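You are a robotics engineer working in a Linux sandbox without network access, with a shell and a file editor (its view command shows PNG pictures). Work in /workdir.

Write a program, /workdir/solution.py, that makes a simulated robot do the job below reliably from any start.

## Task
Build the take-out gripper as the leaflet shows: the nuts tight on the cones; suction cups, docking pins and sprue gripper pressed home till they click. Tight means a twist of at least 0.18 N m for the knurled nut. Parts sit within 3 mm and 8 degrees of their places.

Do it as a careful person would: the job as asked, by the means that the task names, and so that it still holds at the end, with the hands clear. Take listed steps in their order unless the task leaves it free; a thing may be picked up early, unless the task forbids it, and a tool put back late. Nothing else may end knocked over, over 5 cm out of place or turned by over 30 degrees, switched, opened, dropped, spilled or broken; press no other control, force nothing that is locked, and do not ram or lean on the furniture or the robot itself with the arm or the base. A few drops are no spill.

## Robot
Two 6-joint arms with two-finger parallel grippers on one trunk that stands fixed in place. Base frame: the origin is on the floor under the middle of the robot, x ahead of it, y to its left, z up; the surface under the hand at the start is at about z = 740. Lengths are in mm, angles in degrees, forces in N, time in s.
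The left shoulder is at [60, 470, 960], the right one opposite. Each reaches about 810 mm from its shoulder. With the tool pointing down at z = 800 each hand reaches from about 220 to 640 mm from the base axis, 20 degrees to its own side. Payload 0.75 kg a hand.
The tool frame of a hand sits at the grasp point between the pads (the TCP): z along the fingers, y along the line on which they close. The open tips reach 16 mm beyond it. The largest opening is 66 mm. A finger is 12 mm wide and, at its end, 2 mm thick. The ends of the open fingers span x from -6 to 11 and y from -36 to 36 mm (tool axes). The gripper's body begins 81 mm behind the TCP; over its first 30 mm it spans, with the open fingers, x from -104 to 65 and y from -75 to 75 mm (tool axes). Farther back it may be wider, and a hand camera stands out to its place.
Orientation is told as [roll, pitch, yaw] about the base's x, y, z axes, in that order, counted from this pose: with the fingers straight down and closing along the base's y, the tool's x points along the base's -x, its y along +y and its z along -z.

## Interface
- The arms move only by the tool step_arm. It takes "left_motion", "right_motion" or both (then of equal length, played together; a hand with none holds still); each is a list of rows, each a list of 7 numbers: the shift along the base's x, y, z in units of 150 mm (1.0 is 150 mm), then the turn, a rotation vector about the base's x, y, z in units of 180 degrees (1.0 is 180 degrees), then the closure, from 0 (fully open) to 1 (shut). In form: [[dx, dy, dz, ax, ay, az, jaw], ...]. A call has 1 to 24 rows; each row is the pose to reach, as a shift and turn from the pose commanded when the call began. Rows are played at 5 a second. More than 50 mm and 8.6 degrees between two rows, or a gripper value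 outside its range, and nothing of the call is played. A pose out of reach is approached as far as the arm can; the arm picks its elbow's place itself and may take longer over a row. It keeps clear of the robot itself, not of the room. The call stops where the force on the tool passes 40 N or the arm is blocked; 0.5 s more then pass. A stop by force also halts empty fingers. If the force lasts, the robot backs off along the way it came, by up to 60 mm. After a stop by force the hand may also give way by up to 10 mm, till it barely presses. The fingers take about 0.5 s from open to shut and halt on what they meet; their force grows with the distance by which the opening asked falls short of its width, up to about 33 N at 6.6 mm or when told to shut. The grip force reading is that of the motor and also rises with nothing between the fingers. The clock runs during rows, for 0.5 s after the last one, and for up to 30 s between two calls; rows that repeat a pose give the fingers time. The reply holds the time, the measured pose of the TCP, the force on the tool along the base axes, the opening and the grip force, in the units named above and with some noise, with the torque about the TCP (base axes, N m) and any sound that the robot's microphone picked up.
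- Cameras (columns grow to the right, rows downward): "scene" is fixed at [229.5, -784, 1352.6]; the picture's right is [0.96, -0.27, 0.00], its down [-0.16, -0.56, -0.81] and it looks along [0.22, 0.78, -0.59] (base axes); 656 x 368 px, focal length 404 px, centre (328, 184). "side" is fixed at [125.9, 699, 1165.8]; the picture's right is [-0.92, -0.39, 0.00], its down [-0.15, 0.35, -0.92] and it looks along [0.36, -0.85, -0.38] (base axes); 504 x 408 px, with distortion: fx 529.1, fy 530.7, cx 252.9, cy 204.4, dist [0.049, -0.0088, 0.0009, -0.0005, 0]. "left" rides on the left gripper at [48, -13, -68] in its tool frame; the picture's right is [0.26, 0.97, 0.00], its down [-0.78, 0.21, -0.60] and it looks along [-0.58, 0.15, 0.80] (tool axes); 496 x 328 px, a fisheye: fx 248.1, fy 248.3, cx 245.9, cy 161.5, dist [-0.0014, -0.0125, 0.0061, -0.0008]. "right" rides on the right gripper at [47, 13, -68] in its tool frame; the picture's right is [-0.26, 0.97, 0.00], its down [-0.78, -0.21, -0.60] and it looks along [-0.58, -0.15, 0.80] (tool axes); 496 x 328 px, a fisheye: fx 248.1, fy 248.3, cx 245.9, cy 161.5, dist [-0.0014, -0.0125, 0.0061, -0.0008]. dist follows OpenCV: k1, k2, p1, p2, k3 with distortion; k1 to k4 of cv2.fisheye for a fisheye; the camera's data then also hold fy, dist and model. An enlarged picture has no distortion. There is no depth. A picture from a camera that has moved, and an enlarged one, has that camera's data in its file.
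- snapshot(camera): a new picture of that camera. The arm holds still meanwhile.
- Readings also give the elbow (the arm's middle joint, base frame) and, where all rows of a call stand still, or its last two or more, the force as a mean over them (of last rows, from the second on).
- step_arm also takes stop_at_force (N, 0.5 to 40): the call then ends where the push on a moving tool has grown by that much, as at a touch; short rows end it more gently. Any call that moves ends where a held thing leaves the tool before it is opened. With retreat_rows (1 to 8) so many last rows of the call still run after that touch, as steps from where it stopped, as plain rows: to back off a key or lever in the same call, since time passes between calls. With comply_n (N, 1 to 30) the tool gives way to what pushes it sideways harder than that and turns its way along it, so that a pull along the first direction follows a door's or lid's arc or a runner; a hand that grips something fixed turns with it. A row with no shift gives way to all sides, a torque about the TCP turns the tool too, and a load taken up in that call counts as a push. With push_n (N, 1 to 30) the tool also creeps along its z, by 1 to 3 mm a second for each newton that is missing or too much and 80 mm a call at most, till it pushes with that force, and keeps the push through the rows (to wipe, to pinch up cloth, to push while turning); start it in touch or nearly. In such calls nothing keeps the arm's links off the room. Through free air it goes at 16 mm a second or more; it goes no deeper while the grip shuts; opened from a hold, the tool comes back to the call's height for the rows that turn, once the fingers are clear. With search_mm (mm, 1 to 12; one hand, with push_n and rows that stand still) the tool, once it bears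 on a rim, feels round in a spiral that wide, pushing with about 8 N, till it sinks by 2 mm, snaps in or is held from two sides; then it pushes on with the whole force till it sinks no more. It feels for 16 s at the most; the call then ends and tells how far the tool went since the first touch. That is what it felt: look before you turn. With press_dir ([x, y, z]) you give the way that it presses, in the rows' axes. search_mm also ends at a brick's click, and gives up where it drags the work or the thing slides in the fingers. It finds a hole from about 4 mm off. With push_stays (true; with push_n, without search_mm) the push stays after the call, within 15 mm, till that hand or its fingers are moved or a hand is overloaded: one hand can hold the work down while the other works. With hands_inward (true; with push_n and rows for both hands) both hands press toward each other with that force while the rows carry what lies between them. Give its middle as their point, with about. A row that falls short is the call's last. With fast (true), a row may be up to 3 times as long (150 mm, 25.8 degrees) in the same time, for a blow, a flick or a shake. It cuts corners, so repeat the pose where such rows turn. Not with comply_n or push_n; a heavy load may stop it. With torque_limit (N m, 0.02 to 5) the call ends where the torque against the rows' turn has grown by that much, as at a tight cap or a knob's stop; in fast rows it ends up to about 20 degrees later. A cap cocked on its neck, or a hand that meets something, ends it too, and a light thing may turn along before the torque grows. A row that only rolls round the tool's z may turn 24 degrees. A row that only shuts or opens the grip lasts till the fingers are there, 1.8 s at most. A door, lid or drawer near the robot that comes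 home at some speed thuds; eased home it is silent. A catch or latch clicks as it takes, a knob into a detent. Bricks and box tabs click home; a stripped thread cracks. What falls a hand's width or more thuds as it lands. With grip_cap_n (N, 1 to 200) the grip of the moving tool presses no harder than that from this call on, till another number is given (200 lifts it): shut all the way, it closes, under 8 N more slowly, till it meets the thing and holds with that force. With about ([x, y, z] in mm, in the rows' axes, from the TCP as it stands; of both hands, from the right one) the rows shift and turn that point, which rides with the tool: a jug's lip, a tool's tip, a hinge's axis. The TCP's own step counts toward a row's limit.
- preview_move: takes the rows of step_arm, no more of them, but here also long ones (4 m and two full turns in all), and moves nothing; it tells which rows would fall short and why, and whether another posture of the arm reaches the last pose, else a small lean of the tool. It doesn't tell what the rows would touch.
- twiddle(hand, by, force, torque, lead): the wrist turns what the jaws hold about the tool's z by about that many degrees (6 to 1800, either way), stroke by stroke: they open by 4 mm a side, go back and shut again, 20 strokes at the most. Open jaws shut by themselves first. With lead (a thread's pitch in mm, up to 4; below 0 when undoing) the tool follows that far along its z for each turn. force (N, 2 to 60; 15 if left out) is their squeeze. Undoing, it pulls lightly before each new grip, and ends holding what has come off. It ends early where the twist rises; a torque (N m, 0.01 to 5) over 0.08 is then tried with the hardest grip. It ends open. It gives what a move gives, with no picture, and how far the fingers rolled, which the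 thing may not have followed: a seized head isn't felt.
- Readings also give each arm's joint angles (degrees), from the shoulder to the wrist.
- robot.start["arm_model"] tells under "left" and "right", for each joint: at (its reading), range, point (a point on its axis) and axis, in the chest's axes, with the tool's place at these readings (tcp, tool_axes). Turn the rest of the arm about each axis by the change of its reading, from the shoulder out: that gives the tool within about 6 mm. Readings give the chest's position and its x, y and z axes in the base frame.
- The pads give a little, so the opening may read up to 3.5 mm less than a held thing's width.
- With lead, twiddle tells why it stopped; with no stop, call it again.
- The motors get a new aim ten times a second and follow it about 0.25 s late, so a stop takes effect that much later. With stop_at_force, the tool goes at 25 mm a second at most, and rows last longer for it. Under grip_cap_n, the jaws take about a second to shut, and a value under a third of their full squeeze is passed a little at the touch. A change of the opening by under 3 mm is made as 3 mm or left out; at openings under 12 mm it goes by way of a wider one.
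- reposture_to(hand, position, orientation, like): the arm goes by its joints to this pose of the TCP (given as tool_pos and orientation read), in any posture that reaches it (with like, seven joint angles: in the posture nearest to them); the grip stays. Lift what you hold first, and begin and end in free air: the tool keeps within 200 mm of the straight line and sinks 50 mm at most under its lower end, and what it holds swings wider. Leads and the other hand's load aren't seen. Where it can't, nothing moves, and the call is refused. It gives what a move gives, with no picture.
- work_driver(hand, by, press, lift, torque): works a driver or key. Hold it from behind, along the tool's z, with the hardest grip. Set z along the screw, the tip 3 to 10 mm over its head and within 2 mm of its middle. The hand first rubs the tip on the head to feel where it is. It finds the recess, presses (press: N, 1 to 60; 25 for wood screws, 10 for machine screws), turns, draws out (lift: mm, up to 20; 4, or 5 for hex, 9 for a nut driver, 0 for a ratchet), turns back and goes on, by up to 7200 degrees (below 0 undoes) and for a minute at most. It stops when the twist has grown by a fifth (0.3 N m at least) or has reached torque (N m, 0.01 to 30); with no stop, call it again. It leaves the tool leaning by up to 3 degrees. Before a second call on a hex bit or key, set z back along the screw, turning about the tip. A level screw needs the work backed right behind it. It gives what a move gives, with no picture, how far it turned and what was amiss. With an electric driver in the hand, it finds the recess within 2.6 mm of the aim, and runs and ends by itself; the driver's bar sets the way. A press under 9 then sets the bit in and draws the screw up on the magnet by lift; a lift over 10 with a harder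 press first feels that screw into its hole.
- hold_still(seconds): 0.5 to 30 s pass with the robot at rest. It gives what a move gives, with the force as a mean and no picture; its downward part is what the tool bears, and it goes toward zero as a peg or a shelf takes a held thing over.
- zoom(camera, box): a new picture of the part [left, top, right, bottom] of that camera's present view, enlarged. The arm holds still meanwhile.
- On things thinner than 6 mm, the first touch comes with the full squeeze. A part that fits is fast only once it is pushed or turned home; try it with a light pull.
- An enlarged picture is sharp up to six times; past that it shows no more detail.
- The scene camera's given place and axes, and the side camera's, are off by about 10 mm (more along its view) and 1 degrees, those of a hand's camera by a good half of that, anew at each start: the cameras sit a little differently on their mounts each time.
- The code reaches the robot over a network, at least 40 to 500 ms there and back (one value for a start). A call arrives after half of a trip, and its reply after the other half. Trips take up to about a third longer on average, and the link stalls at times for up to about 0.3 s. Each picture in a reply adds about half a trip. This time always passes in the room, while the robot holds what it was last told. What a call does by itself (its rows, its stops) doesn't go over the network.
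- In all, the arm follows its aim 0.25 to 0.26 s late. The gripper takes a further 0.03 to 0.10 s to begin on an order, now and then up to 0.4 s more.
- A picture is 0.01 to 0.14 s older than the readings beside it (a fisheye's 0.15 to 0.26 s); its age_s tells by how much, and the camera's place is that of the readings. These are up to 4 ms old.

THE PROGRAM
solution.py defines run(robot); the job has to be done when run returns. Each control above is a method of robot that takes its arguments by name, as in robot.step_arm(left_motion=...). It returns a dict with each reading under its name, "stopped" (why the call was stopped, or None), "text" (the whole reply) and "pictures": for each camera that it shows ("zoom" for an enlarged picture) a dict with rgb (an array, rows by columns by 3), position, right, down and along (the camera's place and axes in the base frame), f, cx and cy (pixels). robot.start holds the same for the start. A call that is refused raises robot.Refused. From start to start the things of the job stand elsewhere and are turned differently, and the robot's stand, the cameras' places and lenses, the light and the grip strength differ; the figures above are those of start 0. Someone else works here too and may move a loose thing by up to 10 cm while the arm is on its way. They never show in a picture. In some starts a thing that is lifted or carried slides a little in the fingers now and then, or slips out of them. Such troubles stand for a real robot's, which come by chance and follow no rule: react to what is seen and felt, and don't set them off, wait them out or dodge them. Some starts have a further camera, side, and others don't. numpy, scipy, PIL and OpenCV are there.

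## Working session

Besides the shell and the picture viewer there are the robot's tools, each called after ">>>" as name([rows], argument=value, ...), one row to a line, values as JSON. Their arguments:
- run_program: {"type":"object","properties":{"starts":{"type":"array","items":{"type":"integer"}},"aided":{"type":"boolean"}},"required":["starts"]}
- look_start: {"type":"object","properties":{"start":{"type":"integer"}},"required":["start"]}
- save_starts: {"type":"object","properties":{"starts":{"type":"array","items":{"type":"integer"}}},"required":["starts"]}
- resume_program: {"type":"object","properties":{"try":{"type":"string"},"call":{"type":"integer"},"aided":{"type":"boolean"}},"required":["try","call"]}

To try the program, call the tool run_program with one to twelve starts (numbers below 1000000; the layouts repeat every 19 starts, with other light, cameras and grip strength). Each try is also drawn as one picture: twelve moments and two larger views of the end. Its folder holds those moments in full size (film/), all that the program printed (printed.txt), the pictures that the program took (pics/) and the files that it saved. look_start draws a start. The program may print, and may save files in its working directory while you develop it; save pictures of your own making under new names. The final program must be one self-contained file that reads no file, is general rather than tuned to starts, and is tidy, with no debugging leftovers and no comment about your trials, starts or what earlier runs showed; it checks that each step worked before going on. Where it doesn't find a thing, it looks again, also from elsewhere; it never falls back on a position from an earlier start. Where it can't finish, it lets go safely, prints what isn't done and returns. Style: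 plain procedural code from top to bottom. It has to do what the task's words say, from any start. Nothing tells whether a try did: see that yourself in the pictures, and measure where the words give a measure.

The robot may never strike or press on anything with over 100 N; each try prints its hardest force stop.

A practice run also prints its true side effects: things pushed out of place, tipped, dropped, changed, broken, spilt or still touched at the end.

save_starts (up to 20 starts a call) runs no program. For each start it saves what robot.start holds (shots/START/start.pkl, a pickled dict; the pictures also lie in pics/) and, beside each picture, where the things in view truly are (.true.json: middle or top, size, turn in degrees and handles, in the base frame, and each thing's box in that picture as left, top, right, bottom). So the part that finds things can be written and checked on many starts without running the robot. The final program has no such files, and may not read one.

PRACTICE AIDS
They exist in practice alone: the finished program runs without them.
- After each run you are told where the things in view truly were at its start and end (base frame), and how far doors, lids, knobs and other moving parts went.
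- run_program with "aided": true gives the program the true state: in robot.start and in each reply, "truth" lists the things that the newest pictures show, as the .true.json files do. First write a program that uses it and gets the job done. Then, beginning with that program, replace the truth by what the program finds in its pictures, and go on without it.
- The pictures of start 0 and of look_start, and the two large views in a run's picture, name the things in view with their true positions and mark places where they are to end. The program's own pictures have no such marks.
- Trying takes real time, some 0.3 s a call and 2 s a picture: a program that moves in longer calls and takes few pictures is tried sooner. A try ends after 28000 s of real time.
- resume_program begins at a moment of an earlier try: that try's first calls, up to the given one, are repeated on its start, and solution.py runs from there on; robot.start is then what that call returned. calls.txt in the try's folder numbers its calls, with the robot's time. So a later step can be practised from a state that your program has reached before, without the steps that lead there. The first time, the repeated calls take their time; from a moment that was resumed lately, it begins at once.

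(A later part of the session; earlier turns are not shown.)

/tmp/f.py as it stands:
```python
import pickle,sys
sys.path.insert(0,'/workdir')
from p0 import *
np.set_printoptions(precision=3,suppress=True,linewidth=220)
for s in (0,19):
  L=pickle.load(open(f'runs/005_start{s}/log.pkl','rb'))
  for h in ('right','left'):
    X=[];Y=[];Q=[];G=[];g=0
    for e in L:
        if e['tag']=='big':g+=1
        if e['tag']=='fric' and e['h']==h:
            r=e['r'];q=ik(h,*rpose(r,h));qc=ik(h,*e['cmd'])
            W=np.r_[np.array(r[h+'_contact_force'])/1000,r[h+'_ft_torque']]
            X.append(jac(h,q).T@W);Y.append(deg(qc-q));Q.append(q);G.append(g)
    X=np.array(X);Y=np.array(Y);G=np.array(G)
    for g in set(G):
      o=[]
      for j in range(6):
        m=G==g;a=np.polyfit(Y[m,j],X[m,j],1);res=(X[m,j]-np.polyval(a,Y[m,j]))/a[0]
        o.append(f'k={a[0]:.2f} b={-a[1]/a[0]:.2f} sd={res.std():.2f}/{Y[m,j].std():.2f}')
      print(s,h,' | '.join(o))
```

```bash
cd /workdir; cat src/d.py
```

```text
# ---------------------------------------------------------------- planning

# For each kind: the opening that passes over it, the heights at which it is gripped, the height over
# the plate at which its foot meets the stud or the hole, and the height at which it is let go.
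OPENING = {"cone": 45.0, "nut": 36.0, "cup": 38.0, "sprue": 34.0, "pin": 28.0}
GRIP_HEIGHTS = {"cone": (0,), "nut": (0,), "cup": (15, 22), "sprue": (33, 50), "pin": (48, 62)}
SIDE_GRIP_HEIGHTS = {"cone": (8, 11), "nut": (8, 11), "cup": (17,), "sprue": (35, 47), "pin": (45, 60)}
ENTRY = {"cone": STUD_HEIGHT, "nut": STUD_HEIGHT, "cup": STUD_HEIGHT, "sprue": 0.0, "pin": 0.0}
HOME = {"cone": 0.0, "nut": 22.0, "cup": 46.0, "sprue": -12.0, "pin": -13.0}
THREAD_START, THREAD_PITCH = 31.0, 1.5
TIGHT_TWIST = 0.18
TILTS = rad([0, 8, -8, 15, -15, 21, -21, 27, -27, 33, -33, 39, -39, 45, -45])
SPINS = np.array([about_z(angle) for angle in rad(np.arange(0, 360, 10))])
HOOK_HEIGHT = {"cone": 19.5, "nut": 11.5, "cup": 24.5}
PADS = FINGERTIP - 5 * UP
ROOMY, TIGHT, BARELY, SCRAPING = 12.0, 4.0, 0.0, -2.5
NEVER = -1000.0


def make_grip(kind, tilt, height, aside=0.0, cost=0.0):
    """How a part sits in the hand: its foot and its axes in the tool frame."""
    R = attitude(0, tilt)
    height = max(height, 2.5 + abs(5.5 * np.sign(tilt) - aside) * abs(np.sin(tilt)) + 5 * np.cos(tilt))
    pads = FINGERTIP + (aside, 0, -10 if height > 30 else -5)
    end_on = 15 * max(-tilt - rad(12), 0) * (height > 30)       # the camera would look along the rod
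    return SimpleNamespace(kind=kind, foot=pads - height * R[2], R=R.T, cost=cost + 4 * abs(tilt) + 0.2 * (tilt < 0) + end_on)


def rolled(grip, angle):
    """The grip with the fingers closing along a sloping line, which a soft part allows."""
    slope = turn(angle * np.cross([0, 1, 0], grip.R[:, 2]))
    return SimpleNamespace(kind=grip.kind, foot=PADS + slope @ (grip.foot - PADS), R=slope @ grip.R,
                           cost=grip.cost + 25 * abs(angle))


def seated(kind, foot, R):
    """The grip that the pads make of a pose: the part midway between them and, unless it is soft, square to them."""
    along = (PADS - foot) @ R[:, 2]
    middle = (foot + along * R[:, 2]) * (1, 0, 1)
    if kind != "cup":
        R = turn(np.cross(R[:, 2], R[:, 2] * (1, 0, 1))) @ R
    return SimpleNamespace(kind=kind, foot=middle - along * R[:, 2], R=R)


def list_grips(kind):
    grips = [make_grip(kind, tilt, height, aside, 2.5 * k + abs(aside))
             for k, height in enumerate(GRIP_HEIGHTS[kind]) for tilt in TILTS for aside in (0, -2.5, 2.5)]
    angles = rad([0, 9, -9, 16, -16] if kind == "cup" else [0])
    return sorted((rolled(grip, angle) for grip in grips for angle in angles), key=lambda grip: grip.cost)


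def list_side_grips(kind):
    """Grips for a part that has fallen."""
    return [SimpleNamespace(kind=kind, foot=FINGERTIP - depth * UP - height * R[2], R=R.T, cost=cost)
            for cost, depth in ((0.0, 7.0), (1.5, 3.5)) for height in SIDE_GRIP_HEIGHTS[kind]
            for R in (attitude(0, tilt) for tilt in rad(np.r_[-150:-29:6, 30:151:6]))]


GRIPS = {kind: list_grips(kind) for kind in GRIP_HEIGHTS}
SIDE_GRIPS = {kind: list_side_grips(kind) for kind in GRIP_HEIGHTS}


def tool_pose(grip, foot, R):
    """The pose of the tool that has its part at this foot with these axes."""
    axes = R @ grip.R.T
    return foot - axes @ grip.foot, axes


def make_place(kind, point, R=LEVEL, final=False, keyed=False):
    """A pose for a part, measured from the plate; where it is keyed, the turn about the part's axis matters."""
    return SimpleNamespace(kind=kind, point=np.array(point), R=R, final=final, keyed=keyed, on_table=point[2] < -20)


def list_places():
    points = {"cone": STUDS, "nut": STUDS, "sprue": HOLES[1:2], "cup": STUDS, "pin": HOLES[::2]}
    return [make_place(kind, point + HOME[kind] * UP, final=True, keyed=kind == "sprue")
            for kind in points for point in points[kind]]


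def open_places(kind):
    return [place for place in W.places if place.kind == kind and not any(part.place is place for part in W.parts)]


def place_pose(place):
    return on_plate(place.point), about_z(W.plate[3]) @ place.R


def stack_under(foot):
    return [part for part in W.parts if norm((part.foot - foot)[:2]) < 8]


def strain(hand, p, R):
    """A little for each awkward thing in a posture."""
    q = np.abs(np.degrees(joints_for(hand, p, R))).T
    return (0.05 * np.maximum(0, stretch(hand, p, R) - 565) + 0.08 * np.maximum(0, np.abs(q[4] - 66) - 38)
            + 0.002 * q[5] + 0.03 * np.maximum(0, q[5] - 145) + 0.004 * q[3])


def rate_spins(hand, grip, foot, R, rise, sunk):
    """For each spin of a grip about the part's axis: how well the hand can be there (0 is best), and its room.

    The fingertips may reach below the part's lowest point by as much as sunk gives.
    An arm at full stretch counts as short of room, and so does a pose like one that was found blocked.
    """
    p, axes = tool_pose(grip, foot, R @ SPINS)
    able = reachable(hand, p + rise * UP, axes, UTMOST_REACH) & ((np.abs(axes[:, 2, 1]) < 0.1) | (R[2, 2] > 0.9))
    scores, room = np.full((2, len(SPINS)), NEVER)
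    if able.any():
        points = placed(hand_points(OPENING[grip.kind]), p, axes)
        able &= reachable(hand, p, axes, UTMOST_REACH)
        able &= points[:, :FINGER_ENDS, 2].min(1) > foot[2] - foot_over_floor(grip.kind, R) - sunk
    if able.any():
        room[able] = np.minimum(clearance(points[able], stack_under(foot), FINGER_ENDS), ROOMY)
        for spot, pose in W.balks:
            alike = (np.abs(axes[:, :, 1] @ pose[:, 1]) > np.cos(rad(22))) & (axes[:, :, 2] @ pose[:, 2] > np.cos(rad(14)))
            room -= 5 * (alike & (np.linalg.norm(p - spot, axis=1) < 20) & able)
        scores = -(ROOMY - room) ** 2 / ROOMY - strain(hand, p, axes)
        at_ease = reachable(hand, p + rise * UP, axes) & reachable(hand, p, axes)
        room = np.where(at_ease, room, np.minimum(room, TIGHT - 1))
    return scores, room


def with_room(rating, least):
    return np.where(rating[1] >= least, rating[0], NEVER)


def rate_taking(hand, grip, part):
    return rate_spins(hand, grip, part.foot, part.R, 40.0, -1.0)


def rate_putting(hand, grip, place):
    rise = 20.0 if place.on_table else ENTRY[place.kind] - place.point[2] + 8
    return rate_spins(hand, grip, *place_pose(place), rise, 5.0 if place.on_table else 20.0)


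def plan_transfer(part, place, least, memo):
    """The best way to carry a part to a place, or just to take it up, in one grip; None if there is none."""
    def rated(rate, hand, grip, thing):
        key = hand, id(grip), id(thing)
        if key not in memo:
            memo[key] = thing, rate(hand, grip, thing)
        return with_room(memo[key][1], least)

    best = None
    for grip in (SIDE_GRIPS if has_fallen(part) else GRIPS)[part.kind]:
        if best and best.score > -grip.cost - 0.5:
            break
        for hand in HANDS:
            taking = rated(rate_taking, hand, grip, part)
            if taking.max() == NEVER:
                continue
            putting = rated(rate_putting, hand, grip, place) if place else np.zeros(len(SPINS))
            if place and place.keyed:
                putting = np.maximum(putting, np.roll(putting, len(SPINS) // 2))
            else:
                putting = putting.max()
            scores = taking + putting - grip.cost
            if scores.max() > (best.score if best else NEVER / 2):
                p, R = tool_pose(grip, part.foot, part.R @ SPINS[scores.argmax()])
                best = SimpleNamespace(score=scores.max(), part=part, place=place, hand=hand, p=p, R=R, shift=None)
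    return best


def moved(part, foot, R):
    return SimpleNamespace(**dict(vars(part), foot=foot, R=R))


def by_reach(spots):
    return sorted(spots, key=lambda spot: max(norm(place_pose(spot)[0] - shoulder) for shoulder in SHOULDER.values()))


def table_places(part, tilts=(0,)):
    """Free places on the table, those in easy reach of both arms first."""
    spots = [make_place(part.kind, (x, y, TABLE_Z - PLATE_Z + foot_over_floor(part.kind, R)), R)
             for x in np.arange(-150, 60, 20.0) for y in np.arange(-300, 301, 20.0) for R in rest_axes(tilts)]
    shapes = np.array([part_points(part.kind, *place_pose(spot)) for spot in spots])
    room = clearance(shapes, [part], shapes.shape[1])
    return by_reach(spot for spot, gap, shape in zip(spots, room, shapes) if gap > 24 and shape[:, 0].min() > 245)


def standing_places(part, keyed=False):
    """Where a part can be stood on its way: a rod in a free hole of the plate, the others on the table."""
    if part.kind not in RODS:
        return table_places(part)[:24]
    holes = [hole for hole in HOLES if all(other is part for other in stack_under(on_plate(hole)))]
    return by_reach(make_place(part.kind, hole - 6 * UP, about_z(angle), keyed=keyed)
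                    for hole in holes for angle in rad([0, 45, 90, 135] if keyed else [0]))


def best_plan(plans):
    return max(filter(None, plans), key=lambda plan: plan.score, default=None)


def plan_relay(part, spots, goals, least, memo):
    """A move to one of the spots from which the part can go on to one of the goals."""
    plans, others = [], [other for other in W.parts if other is not part]
    for spot in spots:
        first = plan_transfer(part, spot, least, memo)
        if first:
            parts, W.parts, there = W.parts, others, moved(part, *place_pose(spot))
            second = best_plan([plan_transfer(there, goal, TIGHT, memo) for goal in goals])
            W.parts = parts
            if second:
                first.score += second.score
                plans.append(first)
        if len(plans) >= (12 if part.kind in RODS or has_fallen(part) else 4):
            break
    return best_plan(plans)


def plan_righting(part):
    """A move that stands a fallen part up or else lays it down so that the next move can; None if there is none."""
    stands, memo = standing_places(part), {}
    for least in (TIGHT, BARELY, SCRAPING):
        if plan_transfer(part, None, least, memo):
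            plan = best_plan(plan_transfer(part, spot, least, memo) for spot in stands)
            plan = plan or plan_relay(part, table_places(part, REST_TILTS[part.kind][:1])[:120], stands[:3], least, memo)
            if plan:
                return plan
    return None


def hook_attitudes():
    """Tool axes at which one corner of the shut fingers is lowest, and that corner."""
    R = np.array([attitude(heading, lean) @ about_z(spin) for heading in rad(np.arange(0, 360, 10))
                  for lean in rad(np.arange(20, 61, 4)) for spin in rad(np.arange(0, 360, 10))])
    R = R[(np.abs(R[:, 2, 0]) > 0.25) & (np.abs(R[:, 2, 1]) < 0.65)]
    return R, FINGERTIP - np.column_stack([5.5 * np.sign(R[:, 2, 0]), 2 * np.clip(R[:, 2, 1] / 0.4, -1, 1), 0 * R[:, 2, 2]])


def has_mouth(part):
    return part.kind in ("cone", "nut") and not has_fallen(part)


def hook_points(part, R):
    """Where fingers with these axes get a hold on a part: in its mouth, on its flat top or behind its back."""
    ahead = unit(R[:, :, 2] * (1, 1, 0))
    if not has_fallen(part):
        return part.foot + HOOK_HEIGHT[part.kind] * UP - 7 * ahead * (not has_mouth(part))
    rims = np.vstack([circle(part.foot + z * part.R[:, 2], radius, 36, part.R)[0] for z, radius in SHAPES[part.kind]])
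    return rims[(rims @ (UP + 0.4 * ahead).T).argmax(0)] + 6 * ahead - 5 * UP


def best_hooks(part):
    """The best poses in which a hand has hooked a part with a corner of its shut fingers."""
    R, corner = hook_attitudes()
    p = hook_points(part, R) - np.einsum("nij,nj->ni", R, corner)
    fingers, hooks = hand_points(0), []
    for hand in HANDS:
        able = np.flatnonzero(reachable(hand, p + 12 * UP, R, UTMOST_REACH) & reachable(hand, p, R, UTMOST_REACH))
        able = able[plate_distance(placed(fingers[:2 * len(FINGER):7], p[able], R[able])).min(-1) > -4]
        for some in np.array_split(able, len(able) // 300 + 1) if len(able) else ():
            room = clearance(placed(fingers, p[some], R[some]), [part], FINGER_ENDS, 8.0)
            scores = np.minimum(room, ROOMY) - 3 * np.abs(R[some, 2, 1]) - strain(hand, p[some], R[some]) / 2
            scores -= 0 if has_mouth(part) else 8 * (1 + R[some, 2, 2])
            hooks += [SimpleNamespace(score=score, part=part, hand=hand, p=p[k], R=R[k], corner=corner[k])
                      for score, k in zip(scores, some)]
    return sorted(hooks, key=lambda hook: -hook.score)[:150]


def can_draw(hook, shift):
    in_line = has_mouth(hook.part) or unit(shift[:2]) @ unit(hook.R[:2, 2]) < -np.cos(rad(30))
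    return in_line and reachable(hook.hand, hook.p + shift + 12 * UP, hook.R, UTMOST_REACH)


def plan_slide(part):
    """How to draw a part over the table, out of a tight corner, with a fingertip; None if there is no way.

    A part with no mouth may topple or roll aside, so it is drawn only a short way at a time.
    """
    if floor_of(part) > TABLE_Z + 2 or (part.kind in RODS and not has_fallen(part)):
        return None
    hooks, fingers, shape, best = best_hooks(part), hand_points(0), part_points(part.kind, part.foot, part.R), None
    stand_in = "cone" if part.kind == "cone" else "nut"       # needs as much room as a part that lies
    parts, W.parts = W.parts, [other for other in W.parts if other is not part]
    for direction in (about_z(angle)[:, 0] for angle in rad(np.arange(0, 360, 15))):
        for length in (30, 45, 60, 80, 100, 125):
            room = clearance(shape + np.linspace(0, length, length // 10 + 1)[:, None, None] * direction, (), len(shape))
            near_edge = part.foot[0] + length * direction[0] < min(part.foot[0], W.plate[0] - 170) - 1
            shift = direction * (length if has_mouth(part) else 55)
            able = [hook for hook in hooks if can_draw(hook, shift)][:12]
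            if room.min() < min(room[0], 8) - 1 or near_edge or not able:
                break
            there = SimpleNamespace(kind=stand_in, foot=np.r_[(middle_point(part) + length * direction)[:2], TABLE_Z], R=LEVEL)
            taking = plan_transfer(there, None, 8.0, {})
            if taking:
                for hook in able:
                    way = np.linspace(hook.p, hook.p + shift, int(norm(shift) / 10) + 1)
                    room = clearance(placed(fingers, way, hook.R), (), FINGER_ENDS, 8.0)
                    score = hook.score + min(room.min(), ROOMY) - min(room[0], ROOMY) - 0.015 * length + taking.score / 5
                    if best is None or score > best.score:
                        best = SimpleNamespace(**dict(vars(hook), score=score, room=room.min(), shift=shift))
                break
    W.parts = parts
    return best if best and best.room > 2 * SCRAPING else None


def outlook(part):
    """How well a part could be taken if it were left till the others of its kind are mounted."""
    mounted = [SimpleNamespace(kind=part.kind, foot=place_pose(place)[0], R=LEVEL) for place in open_places(part.kind)]
    others = [other for other in W.parts if other is part or other.kind != part.kind or not is_loose(other)]
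    parts, W.parts = W.parts, others + mounted
    plan = plan_transfer(part, None, TIGHT, {})
    W.parts = parts
    return plan.score if plan else -35.0


def pair_up(kind):
    """Pairs of a loose part and its place, such that all get there with the least trouble.

    A part that is hemmed in goes first, since each mounted part leaves less room.
    """
    parts, places, memo = loose_parts(kind), open_places(kind), {}
    plans = [[not has_fallen(part) and plan_transfer(part, place, TIGHT, memo) for place in places] for part in parts]
    scores = np.array([[plan.score if plan else -25 for plan in row] for row in plans])
    delays = [2 * outlook(part) + 4 * part.setbacks for part in parts]
    pairs = sorted(zip(*linear_sum_assignment(scores, maximize=True)), key=lambda pair: delays[pair[0]] - scores[pair])
    return [(parts[i], places[j]) for i, j in pairs]


def plan_standing(part, place):
    """A move of a standing part: straight to its place, to a resting place, or a slide; None if there is none."""
    memo, spots = {}, standing_places(part, place.keyed)

    def carry(least):
        return plan_transfer(part, place, least, memo) or plan_relay(part, spots, [place], least, memo)

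    free = plan_transfer(part, None, TIGHT, memo)
    slide = None if free else plan_slide(part)
    steady = slide and has_mouth(part)
    plan = (carry(TIGHT) if free else steady and slide.room > TIGHT and slide) or carry(2.0) or (steady and slide)
    return plan or carry(BARELY) or carry(SCRAPING) or slide


def plan_move(pairs):
    """The next move for the first pair of a part and its place for which there is one, and that pair."""
    for part, place in pairs:
        plan = plan_righting(part) or plan_slide(part) if has_fallen(part) else plan_standing(part, place)
        if plan:
            return plan, (part, place)
    raise Trouble(f"no way was found to bring a {pairs[0][0].kind} to its place")


def plan_strokes(foot):
    """The hand, the grip and the longest sweep of spins with which a nut can be turned."""
    plans, count = [], len(SPINS)
    for tilt in TILTS:
        grip = make_grip("nut", tilt, 0, 0.0 if tilt else -1.5)
        for hand in HANDS:
            free = with_room(rate_spins(hand, grip, foot, LEVEL, 12.0, 0.0), 7.0) > -4.5
            q = joints_for(hand, *tool_pose(grip, foot, SPINS))
            joined = free & np.roll(free, 1) & (np.abs(q - np.roll(q, 1, 0)).max(1) < rad(25))
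            for first in range(count):
                steps = np.argmin(np.r_[joined[(first - np.arange(30)) % count], False])
                plans.append((steps - 10 * abs(tilt) - 3 * (tilt != 0) - 0.1 * (tilt < 0), steps, hand, grip, first))
    _, steps, hand, grip, first = max((plan for plan in plans if plan[1] >= 2), key=lambda plan: plan[0], default=[0] * 5)
    if not steps:
        raise Trouble("no way was found to turn a nut")
    return hand, grip, first * 2 * np.pi / count, steps * 2 * np.pi / count
```

```bash
cd /workdir; sed -n 1,330p src/e.py
```

```text
# ---------------------------------------------------------------- looking about

SIGHT = unit(np.array([0.0, -0.25, 1.0]))       # in the camera's axes, a little above the fingers

# Viewpoints as swing, tilt, flip, distance; and points of the table, for the left arm, as x, y, swing.
CALIBRATION = [(-15, 0, 0, 380), (0, 5, 0, 230), (50, 15, 0, 190), (-50, 25, 0, 190), (0, 35, 0, 170), (45, 30, 1, 200)]
SURVEY = [(290, 110, 0), (570, 110, 20), (570, 350, 0), (320, 350, 0)]


def side(hand):
    return np.sign(SHOULDER[hand][1])


def viewpoint(hand, target, swing, tilt, flip, distance, lowest=0.0):
    """A free tool pose whose camera looks at the target, or None."""
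    arm = W.arm[hand]
    R = attitude(bearing(hand, target) - side(hand) * rad(swing), rad(tilt), flip)
    p = target - distance * (R @ arm.mount_R @ SIGHT) - R @ arm.mount_p
    for rise in range(0, 150, 10):
        there = within_reach(hand, p + rise * UP, R)
        if there[2] > lowest and clearance(placed(hand_points(FULL_OPENING), there, R)) > 22:
            return (there, R) if reachable(hand, there, R) else None
    return None


def in_sight(hand, p, R, points):
    """The share of the points that the hand's camera would see from a pose."""
    arm = W.arm[hand]
    eye = p + R @ arm.mount_p
    rays = points[:, None] + (eye - points)[:, None] * np.linspace(0.01, 1, 40)[None, :, None]
    hidden = np.min([plate_distance(rays), leaflet_distance(rays) + 5, box_distance(rays, DECK_CENTRE, LEVEL, DECK_HALF) + 10], 0)
    return ((hidden.min(1) > 0) & (unit(points - eye) @ (R @ arm.mount_R @ SIGHT) > np.cos(rad(27)))).mean()


def viewpoints(hand, points, distance):
    """Poses from which the points can be seen, the best first."""
    target, rated = points.mean(0), []
    for swing in (0, 30, -30, 60, -60, 90, -90):
        for tilt, flip in ((0, 0), (15, 0), (30, 0), (15, 1), (30, 1), (42, 1)):
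            pose = viewpoint(hand, target, swing, tilt, flip, distance)
            if pose:
                ray = pose[0] + pose[1] @ W.arm[hand].mount_p - target
                rated.append((in_sight(hand, *pose, points) + 0.3 * unit(ray)[2] - norm(ray) / 700 - abs(swing) / 2000, pose))
    return [pose for _, pose in sorted(rated, key=lambda entry: -entry[0])]


def look_from(hand, pose):
    travel(hand, *pose, rest=2)
    return look(hand)


def find_plate(hand):
    """Sight the plate from high up, trying other aims till it is found."""
    guess = W.plate[:3].copy()
    for dx, dy in ((0, 0), (-70, 0), (70, 0), (0, 100), (0, -100), (-70, 100), (-70, -100), (70, 100), (70, -100)):
        pose = viewpoint(hand, guess + (dx, dy, 0), *CALIBRATION[0], lowest=870)
        if pose and sight_plate(look_from(hand, pose), 70 if W.sightings else 180):
            return
    raise Trouble("the base plate was not found")


def calibrate(hand):
    """Fit an arm's error model to views of the plate, then look over its side of the table."""
    use(hand)
    find_plate(hand)
    W.leaflet = np.array([W.plate[0] + 150, W.plate[1], 0.0])
    pictures, sighted = [], 0
    for settings in CALIBRATION[1:] * 2:
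        pose = viewpoint(hand, W.plate[:3], *settings, lowest=870)
        if pose and sighted < len(CALIBRATION) - 1:
            view = look_from(hand, pose)
            sighted += bool(sight_plate(view, 60 if sighted < 3 else 0) or sight_plate(view, 60))
            pictures.append((hand, view.picture))
    if sighted < 3:
        raise Trouble(f"the {hand} camera could not make out the base plate")
    for x, y, swing in SURVEY:
        pose = viewpoint(hand, np.array([x, side(hand) * y, TABLE_Z]), swing, 0, 0, 290, lowest=870)
        if pose:
            pictures.append((hand, look_from(hand, pose).picture))
    return pictures


def survey():
    pictures = calibrate("right") + calibrate("left")
    find_leaflet(make_view(*entry) for entry in pictures)
    for entry in pictures:
        notice(make_view(*entry))
    search(list(SHAPES))


def search(kinds):
    """Look round the plate and then over the table till no part of these kinds is missing."""
    near = [on_plate(np.array([x, y, TABLE_Z - PLATE_Z])) for x, y in
            ((100, 70), (100, -70), (0, 160), (0, -160), (-105, 70), (-105, -70), (130, 200), (130, -200))]
    far = [np.array([x, y, TABLE_Z]) for y in (250, -250, 430, -430) for x in (270, 450, 630)]
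    last = [W.last_seen[kind] for kind in kinds if kind in W.last_seen]
    for target in last + [on_plate(0 * UP)] * bool(last) + sorted(near + far, key=lambda p: norm(p - last[0]) if last else 0):
        if all(missing(kind) <= 0 for kind in kinds):
            break
        hand = "left" if target[1] > 0 else "right"
        log('search', hand, target, [(k, missing(k)) for k in kinds])  #D
        use(hand)
        for pose in viewpoints(hand, circle(target + 10 * UP, 20.0, 12)[0], 240)[3 * W.vain_searches:][:1]:
            notice(look_from(hand, pose))
    W.vain_searches = W.vain_searches + 1 if any(missing(kind) > 0 for kind in kinds) else 0


def other_rest(view, part, fit):
    """A way of resting that explains the picture of a part much better than its fit does, or None."""
    if fit and fit.share > 0.7:
        return None
    middle, floor = middle_point(part), TABLE_Z if floor_of(part) < RACK_FLOOR + 5 else W.plate[2]
    others = [other for other in loose_parts(part.kind) if other is not part]
    for ray in blobs(view, part.kind, floor):
        point = on_ray(view, ray, middle[2])
        if norm(point - middle) < min([45] + [norm(point - middle_point(other)) for other in others]):
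            other = part_on_ray(view, part.kind, ray, floor, True)
            if other and other.share > (fit.share + 0.15 if fit else 0.45):
                return other
    return None


def inspect(hand, part, hover):
    """Find a loose part exactly, from where the hand waits over it if it can be seen from there."""
    poses = [hover] if in_sight(hand, *hover, part_points(part.kind, part.foot, part.R)) > 0.85 else []
    for attempt in range(4):
        poses = poses or viewpoints(hand, part_points(part.kind, part.foot, part.R), 140)[attempt // 2:8:4]
        if not poses:
            break
        view = look_from(hand, poses.pop(0))
        notice(view)
        if not any(other is part for other in W.parts):
            break
        view = open_view(view, part.kind, floor_of(part), part)
        fit = fit_resting(view, part.kind, part.foot, part.R, 6)
        other = other_rest(view, part, fit)
        log('   inspect', part.kind, part.foot, fit and (fit.foot - part.foot, round(fit.share, 2), round(fit.scale, 1), round(fit.like.seen, 2), round(fit.like.inside, 2), round(fit.like.rim, 2)), truth(part))  #D
        if other:
            log('   OTHER REST', middle_point(other), other.R[:, 2], round(other.share, 2))  #D
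            part.foot, part.R, part.turn_known = other.foot, other.R, False
        elif fit and fit.scale > (1.2 if attempt == 0 else 0.9) and (fit.share > 0.45 or part.kind == "pin"):
            part.foot, part.R, part.turn_known = fit.foot, fit.R, False
            if part.kind != "sprue" or has_fallen(part):
                return
            angle, mark = jaw_turn(view, part.foot, LEVEL)
            log('   jaws', np.degrees(angle), mark)  #D
            part.R, part.turn_known = about_z(angle), mark is not None
            if part.turn_known or attempt >= 2:
                return
    forget(part)
    raise Trouble(f"a {part.kind} was not where it had been seen")


# ---------------------------------------------------------------- handling

HELD_GAP = {"cone": 34.2, "nut": 25.9, "cup": 22.0, "sprue": 20.6, "pin": 15.0}
FEELERS = [(0, 0), (0, 0)] + [2.0 * about_z(angle)[:2, 0] for angle in rad([0, 180, 90, 270])]


def grips_it(hand, kind):
    return abs(W.arm[hand].gap - HELD_GAP[kind]) < (6.5 if kind == "cup" else 3.0)


def hover_pose(plan):
    """Where the hand waits, with its fingertips clear of the part's top."""
    return lifted(plan.hand, plan.p, plan.R, max(top_of(plan.part) + 40 - plan.p[2], 25))


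def descend(hand, p, R, point, step):
    """Go to a pose; if a point of the tool ends beside its mark, come down to it once more."""
    glide(hand, p, R, step=step)
    log('      descend', tool_point(hand, point) - p - R @ point)  #D
    if norm((tool_point(hand, point) - p - R @ point)[:2]) > 3:
        glide(hand, p + 5 * UP, R)
        glide(hand, p, R, step=2)
        log('      again', tool_point(hand, point) - p - R @ point)  #D


def close_in(hand, p, R, point, start=8.0):
    """Bring a point of the tool down to where a pose has it, the last stretch slowly; tells whether it got there."""
    descend(hand, p + start * UP, R, point, 6.0)
    return creep(hand, point, p + R @ point)


def come_down(hand, p, R, start):
    """Go straight down to a pose from a height over it; a pose that turns out to be blocked is remembered."""
    W.balks.append((p, R))
    over = p + start * UP if reachable(hand, p + start * UP, R, UTMOST_REACH) else lifted(hand, p, R, start)[0]
    descend(hand, over, R, FINGERTIP, 25.0)
    arrived = close_in(hand, p, R, FINGERTIP, 12.0)
    say('down', hand, p)  #D
    if not arrived:
        relax(hand)
        if true_pose(hand)[0][2] > p[2] + 3:
            raise Trouble(f"the {hand} fingers met something on their way down")
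    W.balks.pop()


def see_in_hand(view, doubt):
    """Measure how the held part sits between the fingers; doubt is by how many mm it is likely to have slid."""
    arm = W.arm[view.hand]
    kind, (p, R) = arm.held.kind, true_pose(view.hand, view.q)
    grip, soft = seated(kind, arm.grip.foot, arm.grip.R), kind == "cup"
    pinch = np.interp(arm.gap, (21.3, 25.3), (0.85, 1.0)) if soft else 1.0
    mark = find_dot(view, arm.held.foot + MARK_HEIGHT[kind] * arm.held.R[:, 2]) if soft else None

    def rate(slid, drop=0, tilt=0, roll=0):
        swing = turn(rad([roll, tilt, 0]))
        foot, axes = p + R @ (PADS + swing @ (grip.foot - PADS)) - drop * UP, R @ swing @ grip.R
        give = (4.0 if soft else 1.5 if mark is None else 6.0) * slid
        spread = [slid, 0.8, slid, rad(give if soft else 0.5), rad(give), rad(give if soft else 0.5)]
        fit = fit_part(view, kind, foot, axes, R, spread, 2.5 * slid, pinch, mark)
        if fit is None or not -4 < (p + R @ PADS - fit.foot) @ fit.R[:, 2] < BULK[kind][1] + 4:
            return 0.0, None
        return fit.edges.good.sum() / max(len(fit.edges.good), 30), fit

    def merit(entry):
        """An outline tells little of a tilt, so a great change of tilt needs more evidence."""
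        return entry[0] - min(0.45 * norm(np.cross(entry[1].R[:, 2], R @ grip.R[:, 2])), 0.2) if entry[1] else 0.0

    score, fit = rate(doubt)
    log('   inhand', kind, arm.grip.foot, fit and (R.T @ (fit.foot - p) - arm.grip.foot, np.degrees(turn_vector(R.T @ fit.R @ arm.grip.R.T)), round(score, 2), fit.edges.good.sum()), mark)  #D
    if score < 0.8:
        others = [rate(3.0, drop) for drop in range(-18, int(BULK[kind][1] / 2) + 1, 6)]
        others += [rate(3.0, drop, tilt) for drop in (0, -6) for tilt in (-45, -30, -15, 15, 30, 45)]
        others += [rate(2.0, 0, tilt, roll) for tilt in (-15, 0, 15) for roll in (-14, 14) if soft]
        other = max(others, key=merit)
        if other[0] > 0.6 and merit(other) > score + 0.08:
            score, fit = other
            log('   INHAND other', R.T @ (fit.foot - p) - arm.grip.foot, np.degrees(turn_vector(R.T @ fit.R @ arm.grip.R.T)), round(score, 2), truth(arm.held))  #D
    W.dbg = score  #D
    if score < 0.5:
        return False
    grip = SimpleNamespace(kind=kind, foot=R.T @ (fit.foot - p), R=R.T @ fit.R)
    if kind == "sprue":
        end_on = unit(view.p - fit.foot - MARK_HEIGHT[kind] * fit.R[:, 2]) @ fit.R[:, 2] > np.cos(rad(35))
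        angle, mark = jaw_turn(view, fit.foot, fit.R, 5.0 if end_on else 2.5)
        log('   jaws', np.degrees(angle), mark, end_on, truth(arm.held))  #D
        if mark is not None and (end_on or not arm.held.turn_known):
            fit = end_on and rate(1.5)[1] or fit
            grip = SimpleNamespace(kind=kind, foot=R.T @ (fit.foot - p), R=R.T @ fit.R @ about_z(angle))
    arm.grip, arm.held.foot, arm.held.R = grip, fit.foot, R @ grip.R
    return True


def take(plan):
    hand, part, arm = plan.hand, plan.part, W.arm[plan.hand]
    hover = hover_pose(plan)
    change_opening(hand, OPENING[part.kind])
    travel(hand, *hover)
    come_down(hand, plan.p, plan.R, hover[0][2] - plan.p[2] - 16)
    set_opening(hand, 0)
    say('shut', hand, plan.p)  #D
    if not grips_it(hand, part.kind):
        W.balks.append((plan.p, plan.R))
        set_opening(hand, OPENING[part.kind])
        raise Trouble(f"the fingers did not shut on the {part.kind}")
    p, R = true_pose(hand)
    arm.held, arm.taken_at, arm.at_place, arm.failures = part, (p, R), None, int(not plan.place.final)
    arm.grip = seated(part.kind, R.T @ (part.foot - p), R.T @ part.R)
    glide(hand, p + 20 * UP, R, step=7)
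    rise(hand, 25)
    see_in_hand(look(hand), 1.5)


def slide(plan):
    """Hook a part with a corner of the shut fingers and draw it over the table."""
    hand, part = plan.hand, plan.part
    hook = plan.p + plan.R @ plan.corner
    clear = top_of(part) + 4.5 - hook[2]
    change_opening(hand, 0)
    travel(hand, *hover_pose(plan))
    close_in(hand, plan.p + clear * UP, plan.R, plan.corner, 6.0)
    steer(hand, plan.corner, hook + (clear - 4) * UP, 1.0)
    say('over bore', hand, plan.p)  #D
    creep(hand, plan.corner, hook, force=2.5)
    say('in bore', hand, plan.p)  #D
    shot(part.foot)  #D
    held_up = max(tool_point(hand, plan.corner)[2] - hook[2] - 3, 0.0)
    drive(hand, [joints_for(hand, plan.p + held_up * UP, plan.R)], rest=1, free=False, push=3.0)
    say('pressing', hand, plan.p)  #D
    glide(hand, plan.p + plan.shift, plan.R, step=5, free=False, push=3.0)
    say('slid', hand, plan.p + plan.shift)  #D
    p, R = true_pose(hand)
    part.foot = part.foot + (p + R @ plan.corner - hook) * (1, 1, 0)
    shot(part.foot)  #D
    glide(hand, *lifted(hand, p, R, 8), step=3, free=False)
    rise(hand, 18 + clear)
    if not has_mouth(part):
        forget(part)


def foot_height(hand):
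    return W.arm[hand].held.foot[2] - W.plate[2]


def press_home(hand, point, floor, hardest):
    """Push straight down, harder and harder, till there is a click or a point of the tool has sunk to a floor point."""
    before = tool_point(hand, point)
    for _ in range(0, hardest, 4):
        here = tool_point(hand, point)
        if W.clicked or here[2] < floor[2]:
            break
        nudge(hand, point, np.r_[0.5 * (floor - here)[:2], min(here[2] - before[2], 0.0)], push=4.0)
        before = here
        say(f'push {_ + 4} {tool_point(hand, point)[2] - W.plate[2]:.1f} {(floor - tool_point(hand, point))[:2]}', hand)  #D
    relax(hand)


def lead_in(hand, place, mouth):
    """Lower the held part onto its stud or into its hole, stirring it lightly on the rim; tells whether it has entered."""
    kind, foot = place.kind, W.arm[hand].grip.foot
    depth = min(ENTRY[kind] - place.point[2] + 1, 8 if kind in ("cone", "nut") else 14)
    W.clicked = False
    steer(hand, foot, mouth, 0.7)
    log('   aimed', tool_point(hand, foot) - mouth)  #D
    creep(hand, foot, mouth - 4 * UP, stride=2.0, force=1.5)
    for radius in (1.5, 2.5, 3.5, 4.5, 0):
        log(f'   entering {foot_height(hand):.1f} err', tool_point(hand, foot) - mouth, W.reply[hand + '_contact_force'], radius)  #D
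        if foot_height(hand) < ENTRY[kind] - 3.2:
            creep(hand, foot, np.r_[(mouth + tool_point(hand, foot))[:2] / 2, mouth[2] - depth], stride=3.0)
            log(f'   sunk {foot_height(hand):.1f} err', tool_point(hand, foot) - mouth, W.reply[hand + '_contact_force'])  #D
            return W.clicked or foot_height(hand) < ENTRY[kind] - 4.5
        if radius:
            stir(hand, foot, mouth, radius, 1.0)
    return False
```

```bash
cd /workdir; sed -n 331,600p src/e.py; cat src/f.py
```

```text
def lead_home(hand, place, pose_at):
    """Take a part that has entered all the way down; tells whether it can be let go there."""
    kind, foot = place.kind, W.arm[hand].grip.foot
    if kind in ("cone", "nut"):
        end = THREAD_START if kind == "nut" else HOME[kind]
        glide(hand, *pose_at(end + 8), step=5, free=False)
        glide(hand, *pose_at(end - 1), step=3, free=False, rest=1)
        if foot_height(hand) > end + 1.5:
            nudge(hand, foot, 0 * UP, push=5.0)
        relax(hand)
        say(f'lowered {foot_height(hand):.1f}', hand, pose_at(end)[0])  #D
        return foot_height(hand) < end + 4
    p, R = pose_at(HOME[kind] - 3)
    press_home(hand, foot, p + R @ foot, 20 * place.final)
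    return W.clicked or not place.final or (kind != "sprue" and foot_height(hand) < HOME[kind] + 5)


def press_on_top(part):
    """Push a part that sits in its place home with the shut fingertips."""
    hand, R = part.left_by
    top = place_pose(part.place)[0] + BULK[part.kind][1] * UP
    edge = FINGERTIP - (5.5 * np.clip(R[2, 0] / 0.2, -1, 1), 0, 0)
    p, W.clicked = top - R @ edge, False
    use(hand)
    change_opening(hand, 0)
    travel(hand, *lifted(hand, p, R, 30))
    close_in(hand, p + 12 * UP, R, edge, 5.0)
    steer(hand, edge, top + 5 * UP, 1.0)
    creep(hand, edge, top - 10 * UP)
    press_home(hand, edge, top - 12 * UP, 24)
    rise(hand, 30)
    part.setbacks += 1
    height = height_in_place(confirm(hand, part), part)
    part.tight = W.clicked or (part.setbacks > 2 and height is not None and height < HOME[part.kind] + 1)
    if not part.tight:
        raise Trouble(f"a {part.kind} would not click home")


def let_go(hand, place):
    arm = W.arm[hand]
    part, arm.held = arm.held, None
    foot, part.R = place_pose(place)
    part.foot = np.r_[part.foot[:2], TABLE_Z + foot_over_floor(part.kind, part.R)] if place.on_table else foot
    part.foot[2] += (THREAD_START - HOME["nut"]) * (place.final and part.kind == "nut")
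    p, R = true_pose(hand)
    if place.final:
        part.place, part.left_by, part.setbacks, part.stalls = place, (hand, R), 0, 0
        part.tight = part.kind == "cone" or (part.kind != "nut" and W.clicked)
    set_opening(hand, OPENING[part.kind])
    glide(hand, p + 12 * UP, R, step=6)
    rise(hand, max(top_of(part), 0 if place.on_table else W.plate[2] + STUD_HEIGHT) + 20 - p[2])
    if place.final:
        confirm(hand, part)


def confirm(hand, part):
    """Make sure that a part is where it was left; gives the view that shows it."""
    view = look(hand)
    height_in_place(view, part)  #D
    for attempt in range(3):
        if attempt:
            poses = viewpoints(hand, part_points(part.kind, part.foot, part.R), 160)[4 * attempt - 4:]
            view = look_from(hand, poses[0]) if poses else view
        like = likeness(view, part.kind, part.foot, part.R)
        log('   confirm', round(like.seen, 2), round(like.inside, 2))  #D
        if like.seen > 0.3 and like.inside > 0.42:
            return view
    forget(part)
    raise Trouble(f"a {part.kind} did not stay in its place")


def set_down(hand, place, pose_at):
    """Leave the held part on the table."""
    foot = W.arm[hand].grip.foot
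    close_in(hand, *pose_at(place.point[2] + 3), foot)
    creep(hand, foot, np.r_[tool_point(hand, foot)[:2], place_pose(place)[0][2] - 2], stride=1.5, force=2.5)
    say('set down', hand, pose_at(place.point[2])[0])  #D
    relax(hand)
    let_go(hand, place)


def put_back(hand):
    """Leave the held part where it was taken up."""
    arm = W.arm[hand]
    part, (p, R) = arm.held, arm.taken_at
    travel(hand, *lifted(hand, p, R, 45))
    creep(hand, FINGERTIP, p + R @ FINGERTIP, force=2.5)
    relax(hand)
    arm.held = None
    forget(part)
    W.balks.append((p, R))
    set_opening(hand, OPENING[part.kind])
    rise(hand, 45)


def rate_placing(hand, place, least):
    """For each spin of the held part, how well it can be left at a place."""
    scores = with_room(rate_putting(hand, W.arm[hand].grip, place), least)
    if place.keyed:
        scores[np.arange(len(SPINS)) % (len(SPINS) // 2) > 0] = NEVER
    return scores


def put(hand, place):
    """Carry the held part to a place and leave it there."""
    arm = W.arm[hand]
    entry = place.point[2] + 12 if place.on_table else ENTRY[place.kind]
    spin, offset, feelers, doubts = None, np.zeros(3), list(FEELERS), 0

    def pose_at(height):
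        foot, R = place_pose(place)
        return tool_pose(arm.grip, foot + offset + (height - place.point[2]) * UP, R @ SPINS[spin])

    def choose_spin():
        scores = rate_placing(hand, place, SCRAPING)
        if scores.max() == NEVER:
            raise Trouble(f"the {place.kind} can't be brought to its place as it is held")
        return spin if spin is not None and scores[spin] > scores.max() - 3 else scores.argmax()

    for attempt in range(len(FEELERS) + 4):
        spin = choose_spin()
        hover = lifted(hand, *pose_at(entry), 24)
        if DROP(hand, hover): raise Trouble('dropped')  #D
        view = look_from(hand, hover)
        if not (arm.gap > 6 if place.on_table else grips_it(hand, place.kind)):
            raise Trouble(f"the {place.kind} is no longer held as it was")
        seen = None if place.on_table else sight_plate(view)
        sure = see_in_hand(view, 1.0 if attempt == 0 else 2.0)
        if spin != choose_spin() or norm(lifted(hand, *pose_at(entry), 24)[0] - hover[0]) > 10:
            continue
        if place.on_table:
            return set_down(hand, place, pose_at)
        doubts += not sure
        if not sure and doubts == 1:
            continue
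        if not sure and place.kind not in ("cone", "nut"):
            arm.failures += 2
            raise Trouble(f"the {place.kind} can't be made out in the fingers")
        offset = np.r_[feelers.pop(0), 0.0]
        offset += 0.7 * seeming_shift(view, seen, place.point + (entry - place.point[2]) * UP) if seen else 0
        close_in(hand, *pose_at(entry + 4), arm.grip.foot)
        p, R = pose_at(entry)
        arm.at_place = place
        if lead_in(hand, place, p + R @ arm.grip.foot) and lead_home(hand, place, pose_at):
            return let_go(hand, place)
        arm.at_place = None
        shot(arm.held.foot)  #D
        relax(hand)
        glide(hand, *pose_at(entry + 8), step=4, free=False)
        if not feelers:
            break
    raise Trouble(f"the {place.kind} would not go into its place")


def seeming_shift(view, seen, point):
    """How far from where the model has it a point of the plate appeared in a picture."""
    return view.p + view.R @ seen.R.T @ (point - seen.p) - on_plate(point)


def height_in_place(view, part):
    """The height of a mounted part's foot over the plate, or None where it can't be made out."""
    fit = fit_part(view, part.kind, part.foot, part.R, LEVEL, [0.5, 0.5, 4.0, FIXED, FIXED, FIXED], 5)
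    like = fit and likeness(view, part.kind, fit.foot, fit.R)
    log('   in place', part.kind, fit and (fit.foot - on_plate(part.place.point), round(fit.edges.good.mean(), 2), fit.edges.good.sum(), round(like.inside, 2)), truth(part))  #D
    if fit is None or fit.edges.good.sum() < 12 or fit.edges.good.mean() < 0.3 or like.inside < 0.42:
        return None
    return fit.foot[2] - W.plate[2]


def tighten(nut):
    """Run a nut down its stud, stroke by stroke, till it sits on its cone and the fingers slip round it."""
    hand, grip, first, sweep = plan_strokes(place_pose(nut.place)[0])
    upright = abs(grip.R[0, 2]) < 0.01
    log('tighten', hand, np.degrees([np.arcsin(grip.R[0, 2]), first, sweep]))  #D

    def pose_at(spin, rise=0.0):
        return tool_pose(grip, nut.foot + rise * UP, about_z(spin))

    def swing(end, sink=0.0, **options):
        axes = true_pose(hand)[1] @ grip.R
        start = first - sweep / 2 + wrap(np.arctan2(axes[1, 0], axes[0, 0]) - first + sweep / 2)
        count = int(abs(end - start) / rad(21 if options.get("fast") else 7.3)) + 1
        way = zip(np.linspace(start, end, count + 1)[1:], np.linspace(0, -sink, count + 1)[1:])
        drive(hand, [joints_for(hand, *pose_at(*step)) for step in way], **options)

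    def off_centre(spin):
        p, R = pose_at(spin)
        return norm(tool_point(hand, PADS) - p - R @ PADS)

    def stroke(start, angle, **options):
        """Grip, turn and let go; gives the torque that was read at the end, or None if the turn was stopped."""
        swing(start, fast=upright)
        log('      swung', tool_point(hand, PADS) - pose_at(start)[0] - pose_at(start)[1] @ PADS)  #D
        for tolerance in (2.0, 3.5):
            if off_centre(start) > tolerance:
                close_in(hand, *pose_at(start), PADS, 5.0)
                log('      centred', tool_point(hand, PADS) - pose_at(start)[0] - pose_at(start)[1] @ PADS)  #D
        if off_centre(start) > 3.5:
            raise Trouble("the fingers could not be centred on the nut")
        set_opening(hand, 0)
        if not grips_it(hand, "nut"):
            raise Trouble("the fingers did not shut on the nut")
        sink = min(THREAD_PITCH * angle / (2 * np.pi), nut.foot[2] - W.plate[2] - HOME["nut"])
        try:
            swing(start - angle, sink, free=False, push=2.0, **options)
            torque = W.reply[hand + "_ft_torque"][2]
            nut.foot[2] -= sink
        except Trouble:
            torque = None
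        say('stroke %d' % np.degrees(angle), hand, pose_at(start - angle)[0]); log('      grip', W.reply[hand + '_grip_force'], np.degrees(W.arm[hand].q[5]))  #D
        set_opening(hand, OPENING["nut"] + 4)
        if torque is None:
            take_over(hand)
        return torque

    use(hand)
    change_opening(hand, OPENING["nut"] + 4)
    nut.foot[:2] = place_pose(nut.place)[0][:2]
    stud_top = W.plate[2] + STUD_HEIGHT
    sight_plate(look_from(hand, lifted(hand, *pose_at(first), stud_top + 18 - nut.foot[2])))
    come_down(hand, *pose_at(first), stud_top + 6 - nut.foot[2])
    idle, turned, short = [], 0.0, min(sweep, rad(18 if upright else 28))
    while turned < rad(4000):
        for _ in range(int(np.ceil(rad(235) / sweep))):
            torque = stroke(first, sweep, torque_limit=0.14, fast=upright)
            turned += sweep
            if torque is None or (idle and torque > np.median(idle) + 0.14):
                torque = None
                break
            idle.append(torque)
        height = height_in_place(look(hand), nut)
        if height is not None:
            nut.foot[2] = W.plate[2] + max(height, HOME["nut"])
        if torque is None:
            torques = [stroke(first - min(phase, sweep - short), short, rest=1) for phase in rad([0, 12, 24])]
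            twists = [torque - np.median(idle or [0.08]) for torque in torques if torque is not None]
            log('   twists', np.round(twists, 2).tolist(), np.median(idle or [0.08]))  #D
            height = height_in_place(look(hand), nut)
            nut.stalls += height is None or height < HOME["nut"] + 2
            if nut.stalls >= (1 if max(twists, default=0) > TIGHT_TWIST + 0.04 else 3):
                if abs(grip.R[0, 2]) > 0.3:  #D
                    log('   PROOF', np.degrees(np.arcsin(grip.R[0, 2])), [stroke(first, min(sweep, rad(50)), torque_limit=limit) is None for limit in (0.2, 0.27)])  #D
                    [stroke(first - min(phase, sweep - short), short, rest=1) for phase in rad([0, 12, 24])]; height_in_place(look(hand), nut)  #D
                nut.foot[2], nut.tight = W.plate[2] + HOME["nut"], True
                return rise(hand, stud_top + 18 - nut.foot[2])
    raise Trouble("a nut would not run down its stud")


# ---------------------------------------------------------------- the job

STEPS = {"cone": "cone(s) to set on the studs", "nut": "nut(s) to tighten", "sprue": "sprue gripper to press home",
         "cup": "suction cup(s) to press home", "pin": "docking pin(s) to press home"}


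def advance(kind):
    """Make one move toward having the parts of a kind mounted."""
    if missing(kind) > 0 and not (W.vain_searches and loose_parts(kind)):
        search([kind])
    if not loose_parts(kind):
        raise Trouble(f"no loose {kind} was found")
    plan, (part, place) = plan_move(pair_up(kind))
    part.setbacks += 1
    for _ in range(3):
        log('plan', kind, part.foot, part.R[:, 2], place.point, plan.hand, 'score %.1f' % plan.score, 'shift', plan.shift, 'z', plan.R[:, 2], plan.shift is None and (plan.place.point, plan.place.R[:, 2]))  #D
        hand, hover = plan.hand, hover_pose(plan)
        use(hand)
        change_opening(hand, OPENING[kind])
        inspect(hand, part, hover)
        plan = plan_move([(part, place)])[0]
        if plan.hand == hand and norm(hover_pose(plan)[0] - hover[0]) < 40:
            break
    use(plan.hand)
    if plan.shift is not None:
        slide(plan)
    else:
        take(plan)
        put(plan.hand, plan.place)
    part.setbacks = max(part.setbacks - 1, 0)


def put_away(hand):
    """Find a place for a part that is still in the hand: the more often it has failed, the plainer the place."""
    arm, part = W.arm[hand], W.arm[hand].held
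    arm.failures += 1 if grips_it(hand, part.kind) else 3
    places = open_places(part.kind) * (arm.failures < 2) + standing_places(part) * (arm.failures < 3)
    places += table_places(part)[::5] + table_places(part, REST_TILTS[part.kind])[::7]
    for place in places * (arm.failures < 9):
        if rate_placing(hand, place, TIGHT).max() > NEVER:
            return put(hand, place)
    put_back(hand)


def recover():
    """After trouble: draw back, and find a place for what is in a hand or write it off."""
    for hand in HANDS:
        arm = W.arm[hand]
        if arm.held:
            set_opening(hand, 0)
            place, arm.at_place = arm.at_place, None
            if place and (arm.gap < 6 or foot_height(hand) < ENTRY[place.kind] - 4.5):
                let_go(hand, place)
            elif arm.gap < 6:
                log('LOST', arm.held.kind, arm.held.foot, arm.gap)  #D
                forget(arm.held)
                arm.held = None
        elif arm.gap > FULL_OPENING * (1 - arm.jaw) + 3:
            set_opening(hand, arm.gap + 10)
        if true_pose(hand)[0][2] < 900:
            rise(hand, 40)
        take_over(hand)
        if arm.held:
            put_away(hand)


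def persist(work, done, patience):
    """Repeat a piece of work till it is done, putting up with so many setbacks."""
    setback, before = False, None
    for _ in range(50):
        try:
            if setback:
                recover()
            setback = False
            if done():
                return
            before = W.reply
            work()
        except Trouble as trouble:
            log('TROUBLE', trouble)  #D
            patience, setback = patience - (5 if W.reply is before else 1), True
            if patience < 0 or W.vain_searches >= 4:
                raise
    raise Trouble("the work made no headway")


def slack_parts(kind):
    return [part for part in W.parts if part.kind == kind and part.place and not part.tight]


def work_on(kind):
    if not slack_parts(kind):
        advance(kind)
    elif kind == "nut":
        tighten(slack_parts(kind)[0])
    else:
        press_on_top(slack_parts(kind)[0])


def undone(kind):
    return len(open_places(kind)) + len(slack_parts(kind))


def withdraw(hand):
    """Leave whatever the hand holds on the table, and go clear of the work."""
    W.arm[hand].failures = 3
    try:
        persist(lambda: put_away(hand) if W.arm[hand].held else park(hand), lambda: parked(hand) and not W.arm[hand].held, 3)
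    except Trouble as trouble:
        print(f"The {hand} hand could not be withdrawn: {trouble}.")


def run(robot):
    robot = Spy(robot)  #D
    if 'BLOB' in globals(): restore(robot, BLOB); W.balks = []  #D
    else: begin(robot); keep_cams(robot)  #D
    begin(robot)  #F
    try:
        persist(survey, lambda: W.parts, 2)
        checkpoint('survey')  #D
        for kind in STEPS:
            if ONLY and kind not in ONLY: continue  #D
            W.vain_searches = 0
            persist(lambda: work_on(kind), lambda: not undone(kind), 12)
            checkpoint(kind)  #D
    except Trouble as trouble:
        print(f"Stopped: {trouble}.")
    except Exception: log(format_exc()); print('CRASH', format_exc()[-300:])  #D
    dump()  #D
    W.vain_searches = 0
    for hand in sorted(HANDS, key=lambda hand: not W.arm[hand].held):
        withdraw(hand)
    left = [f"{undone(kind)} {name}" for kind, name in STEPS.items() if undone(kind)]
    print("Not done: " + ", ".join(left) + "." if left else "The take-out gripper is built.")
```

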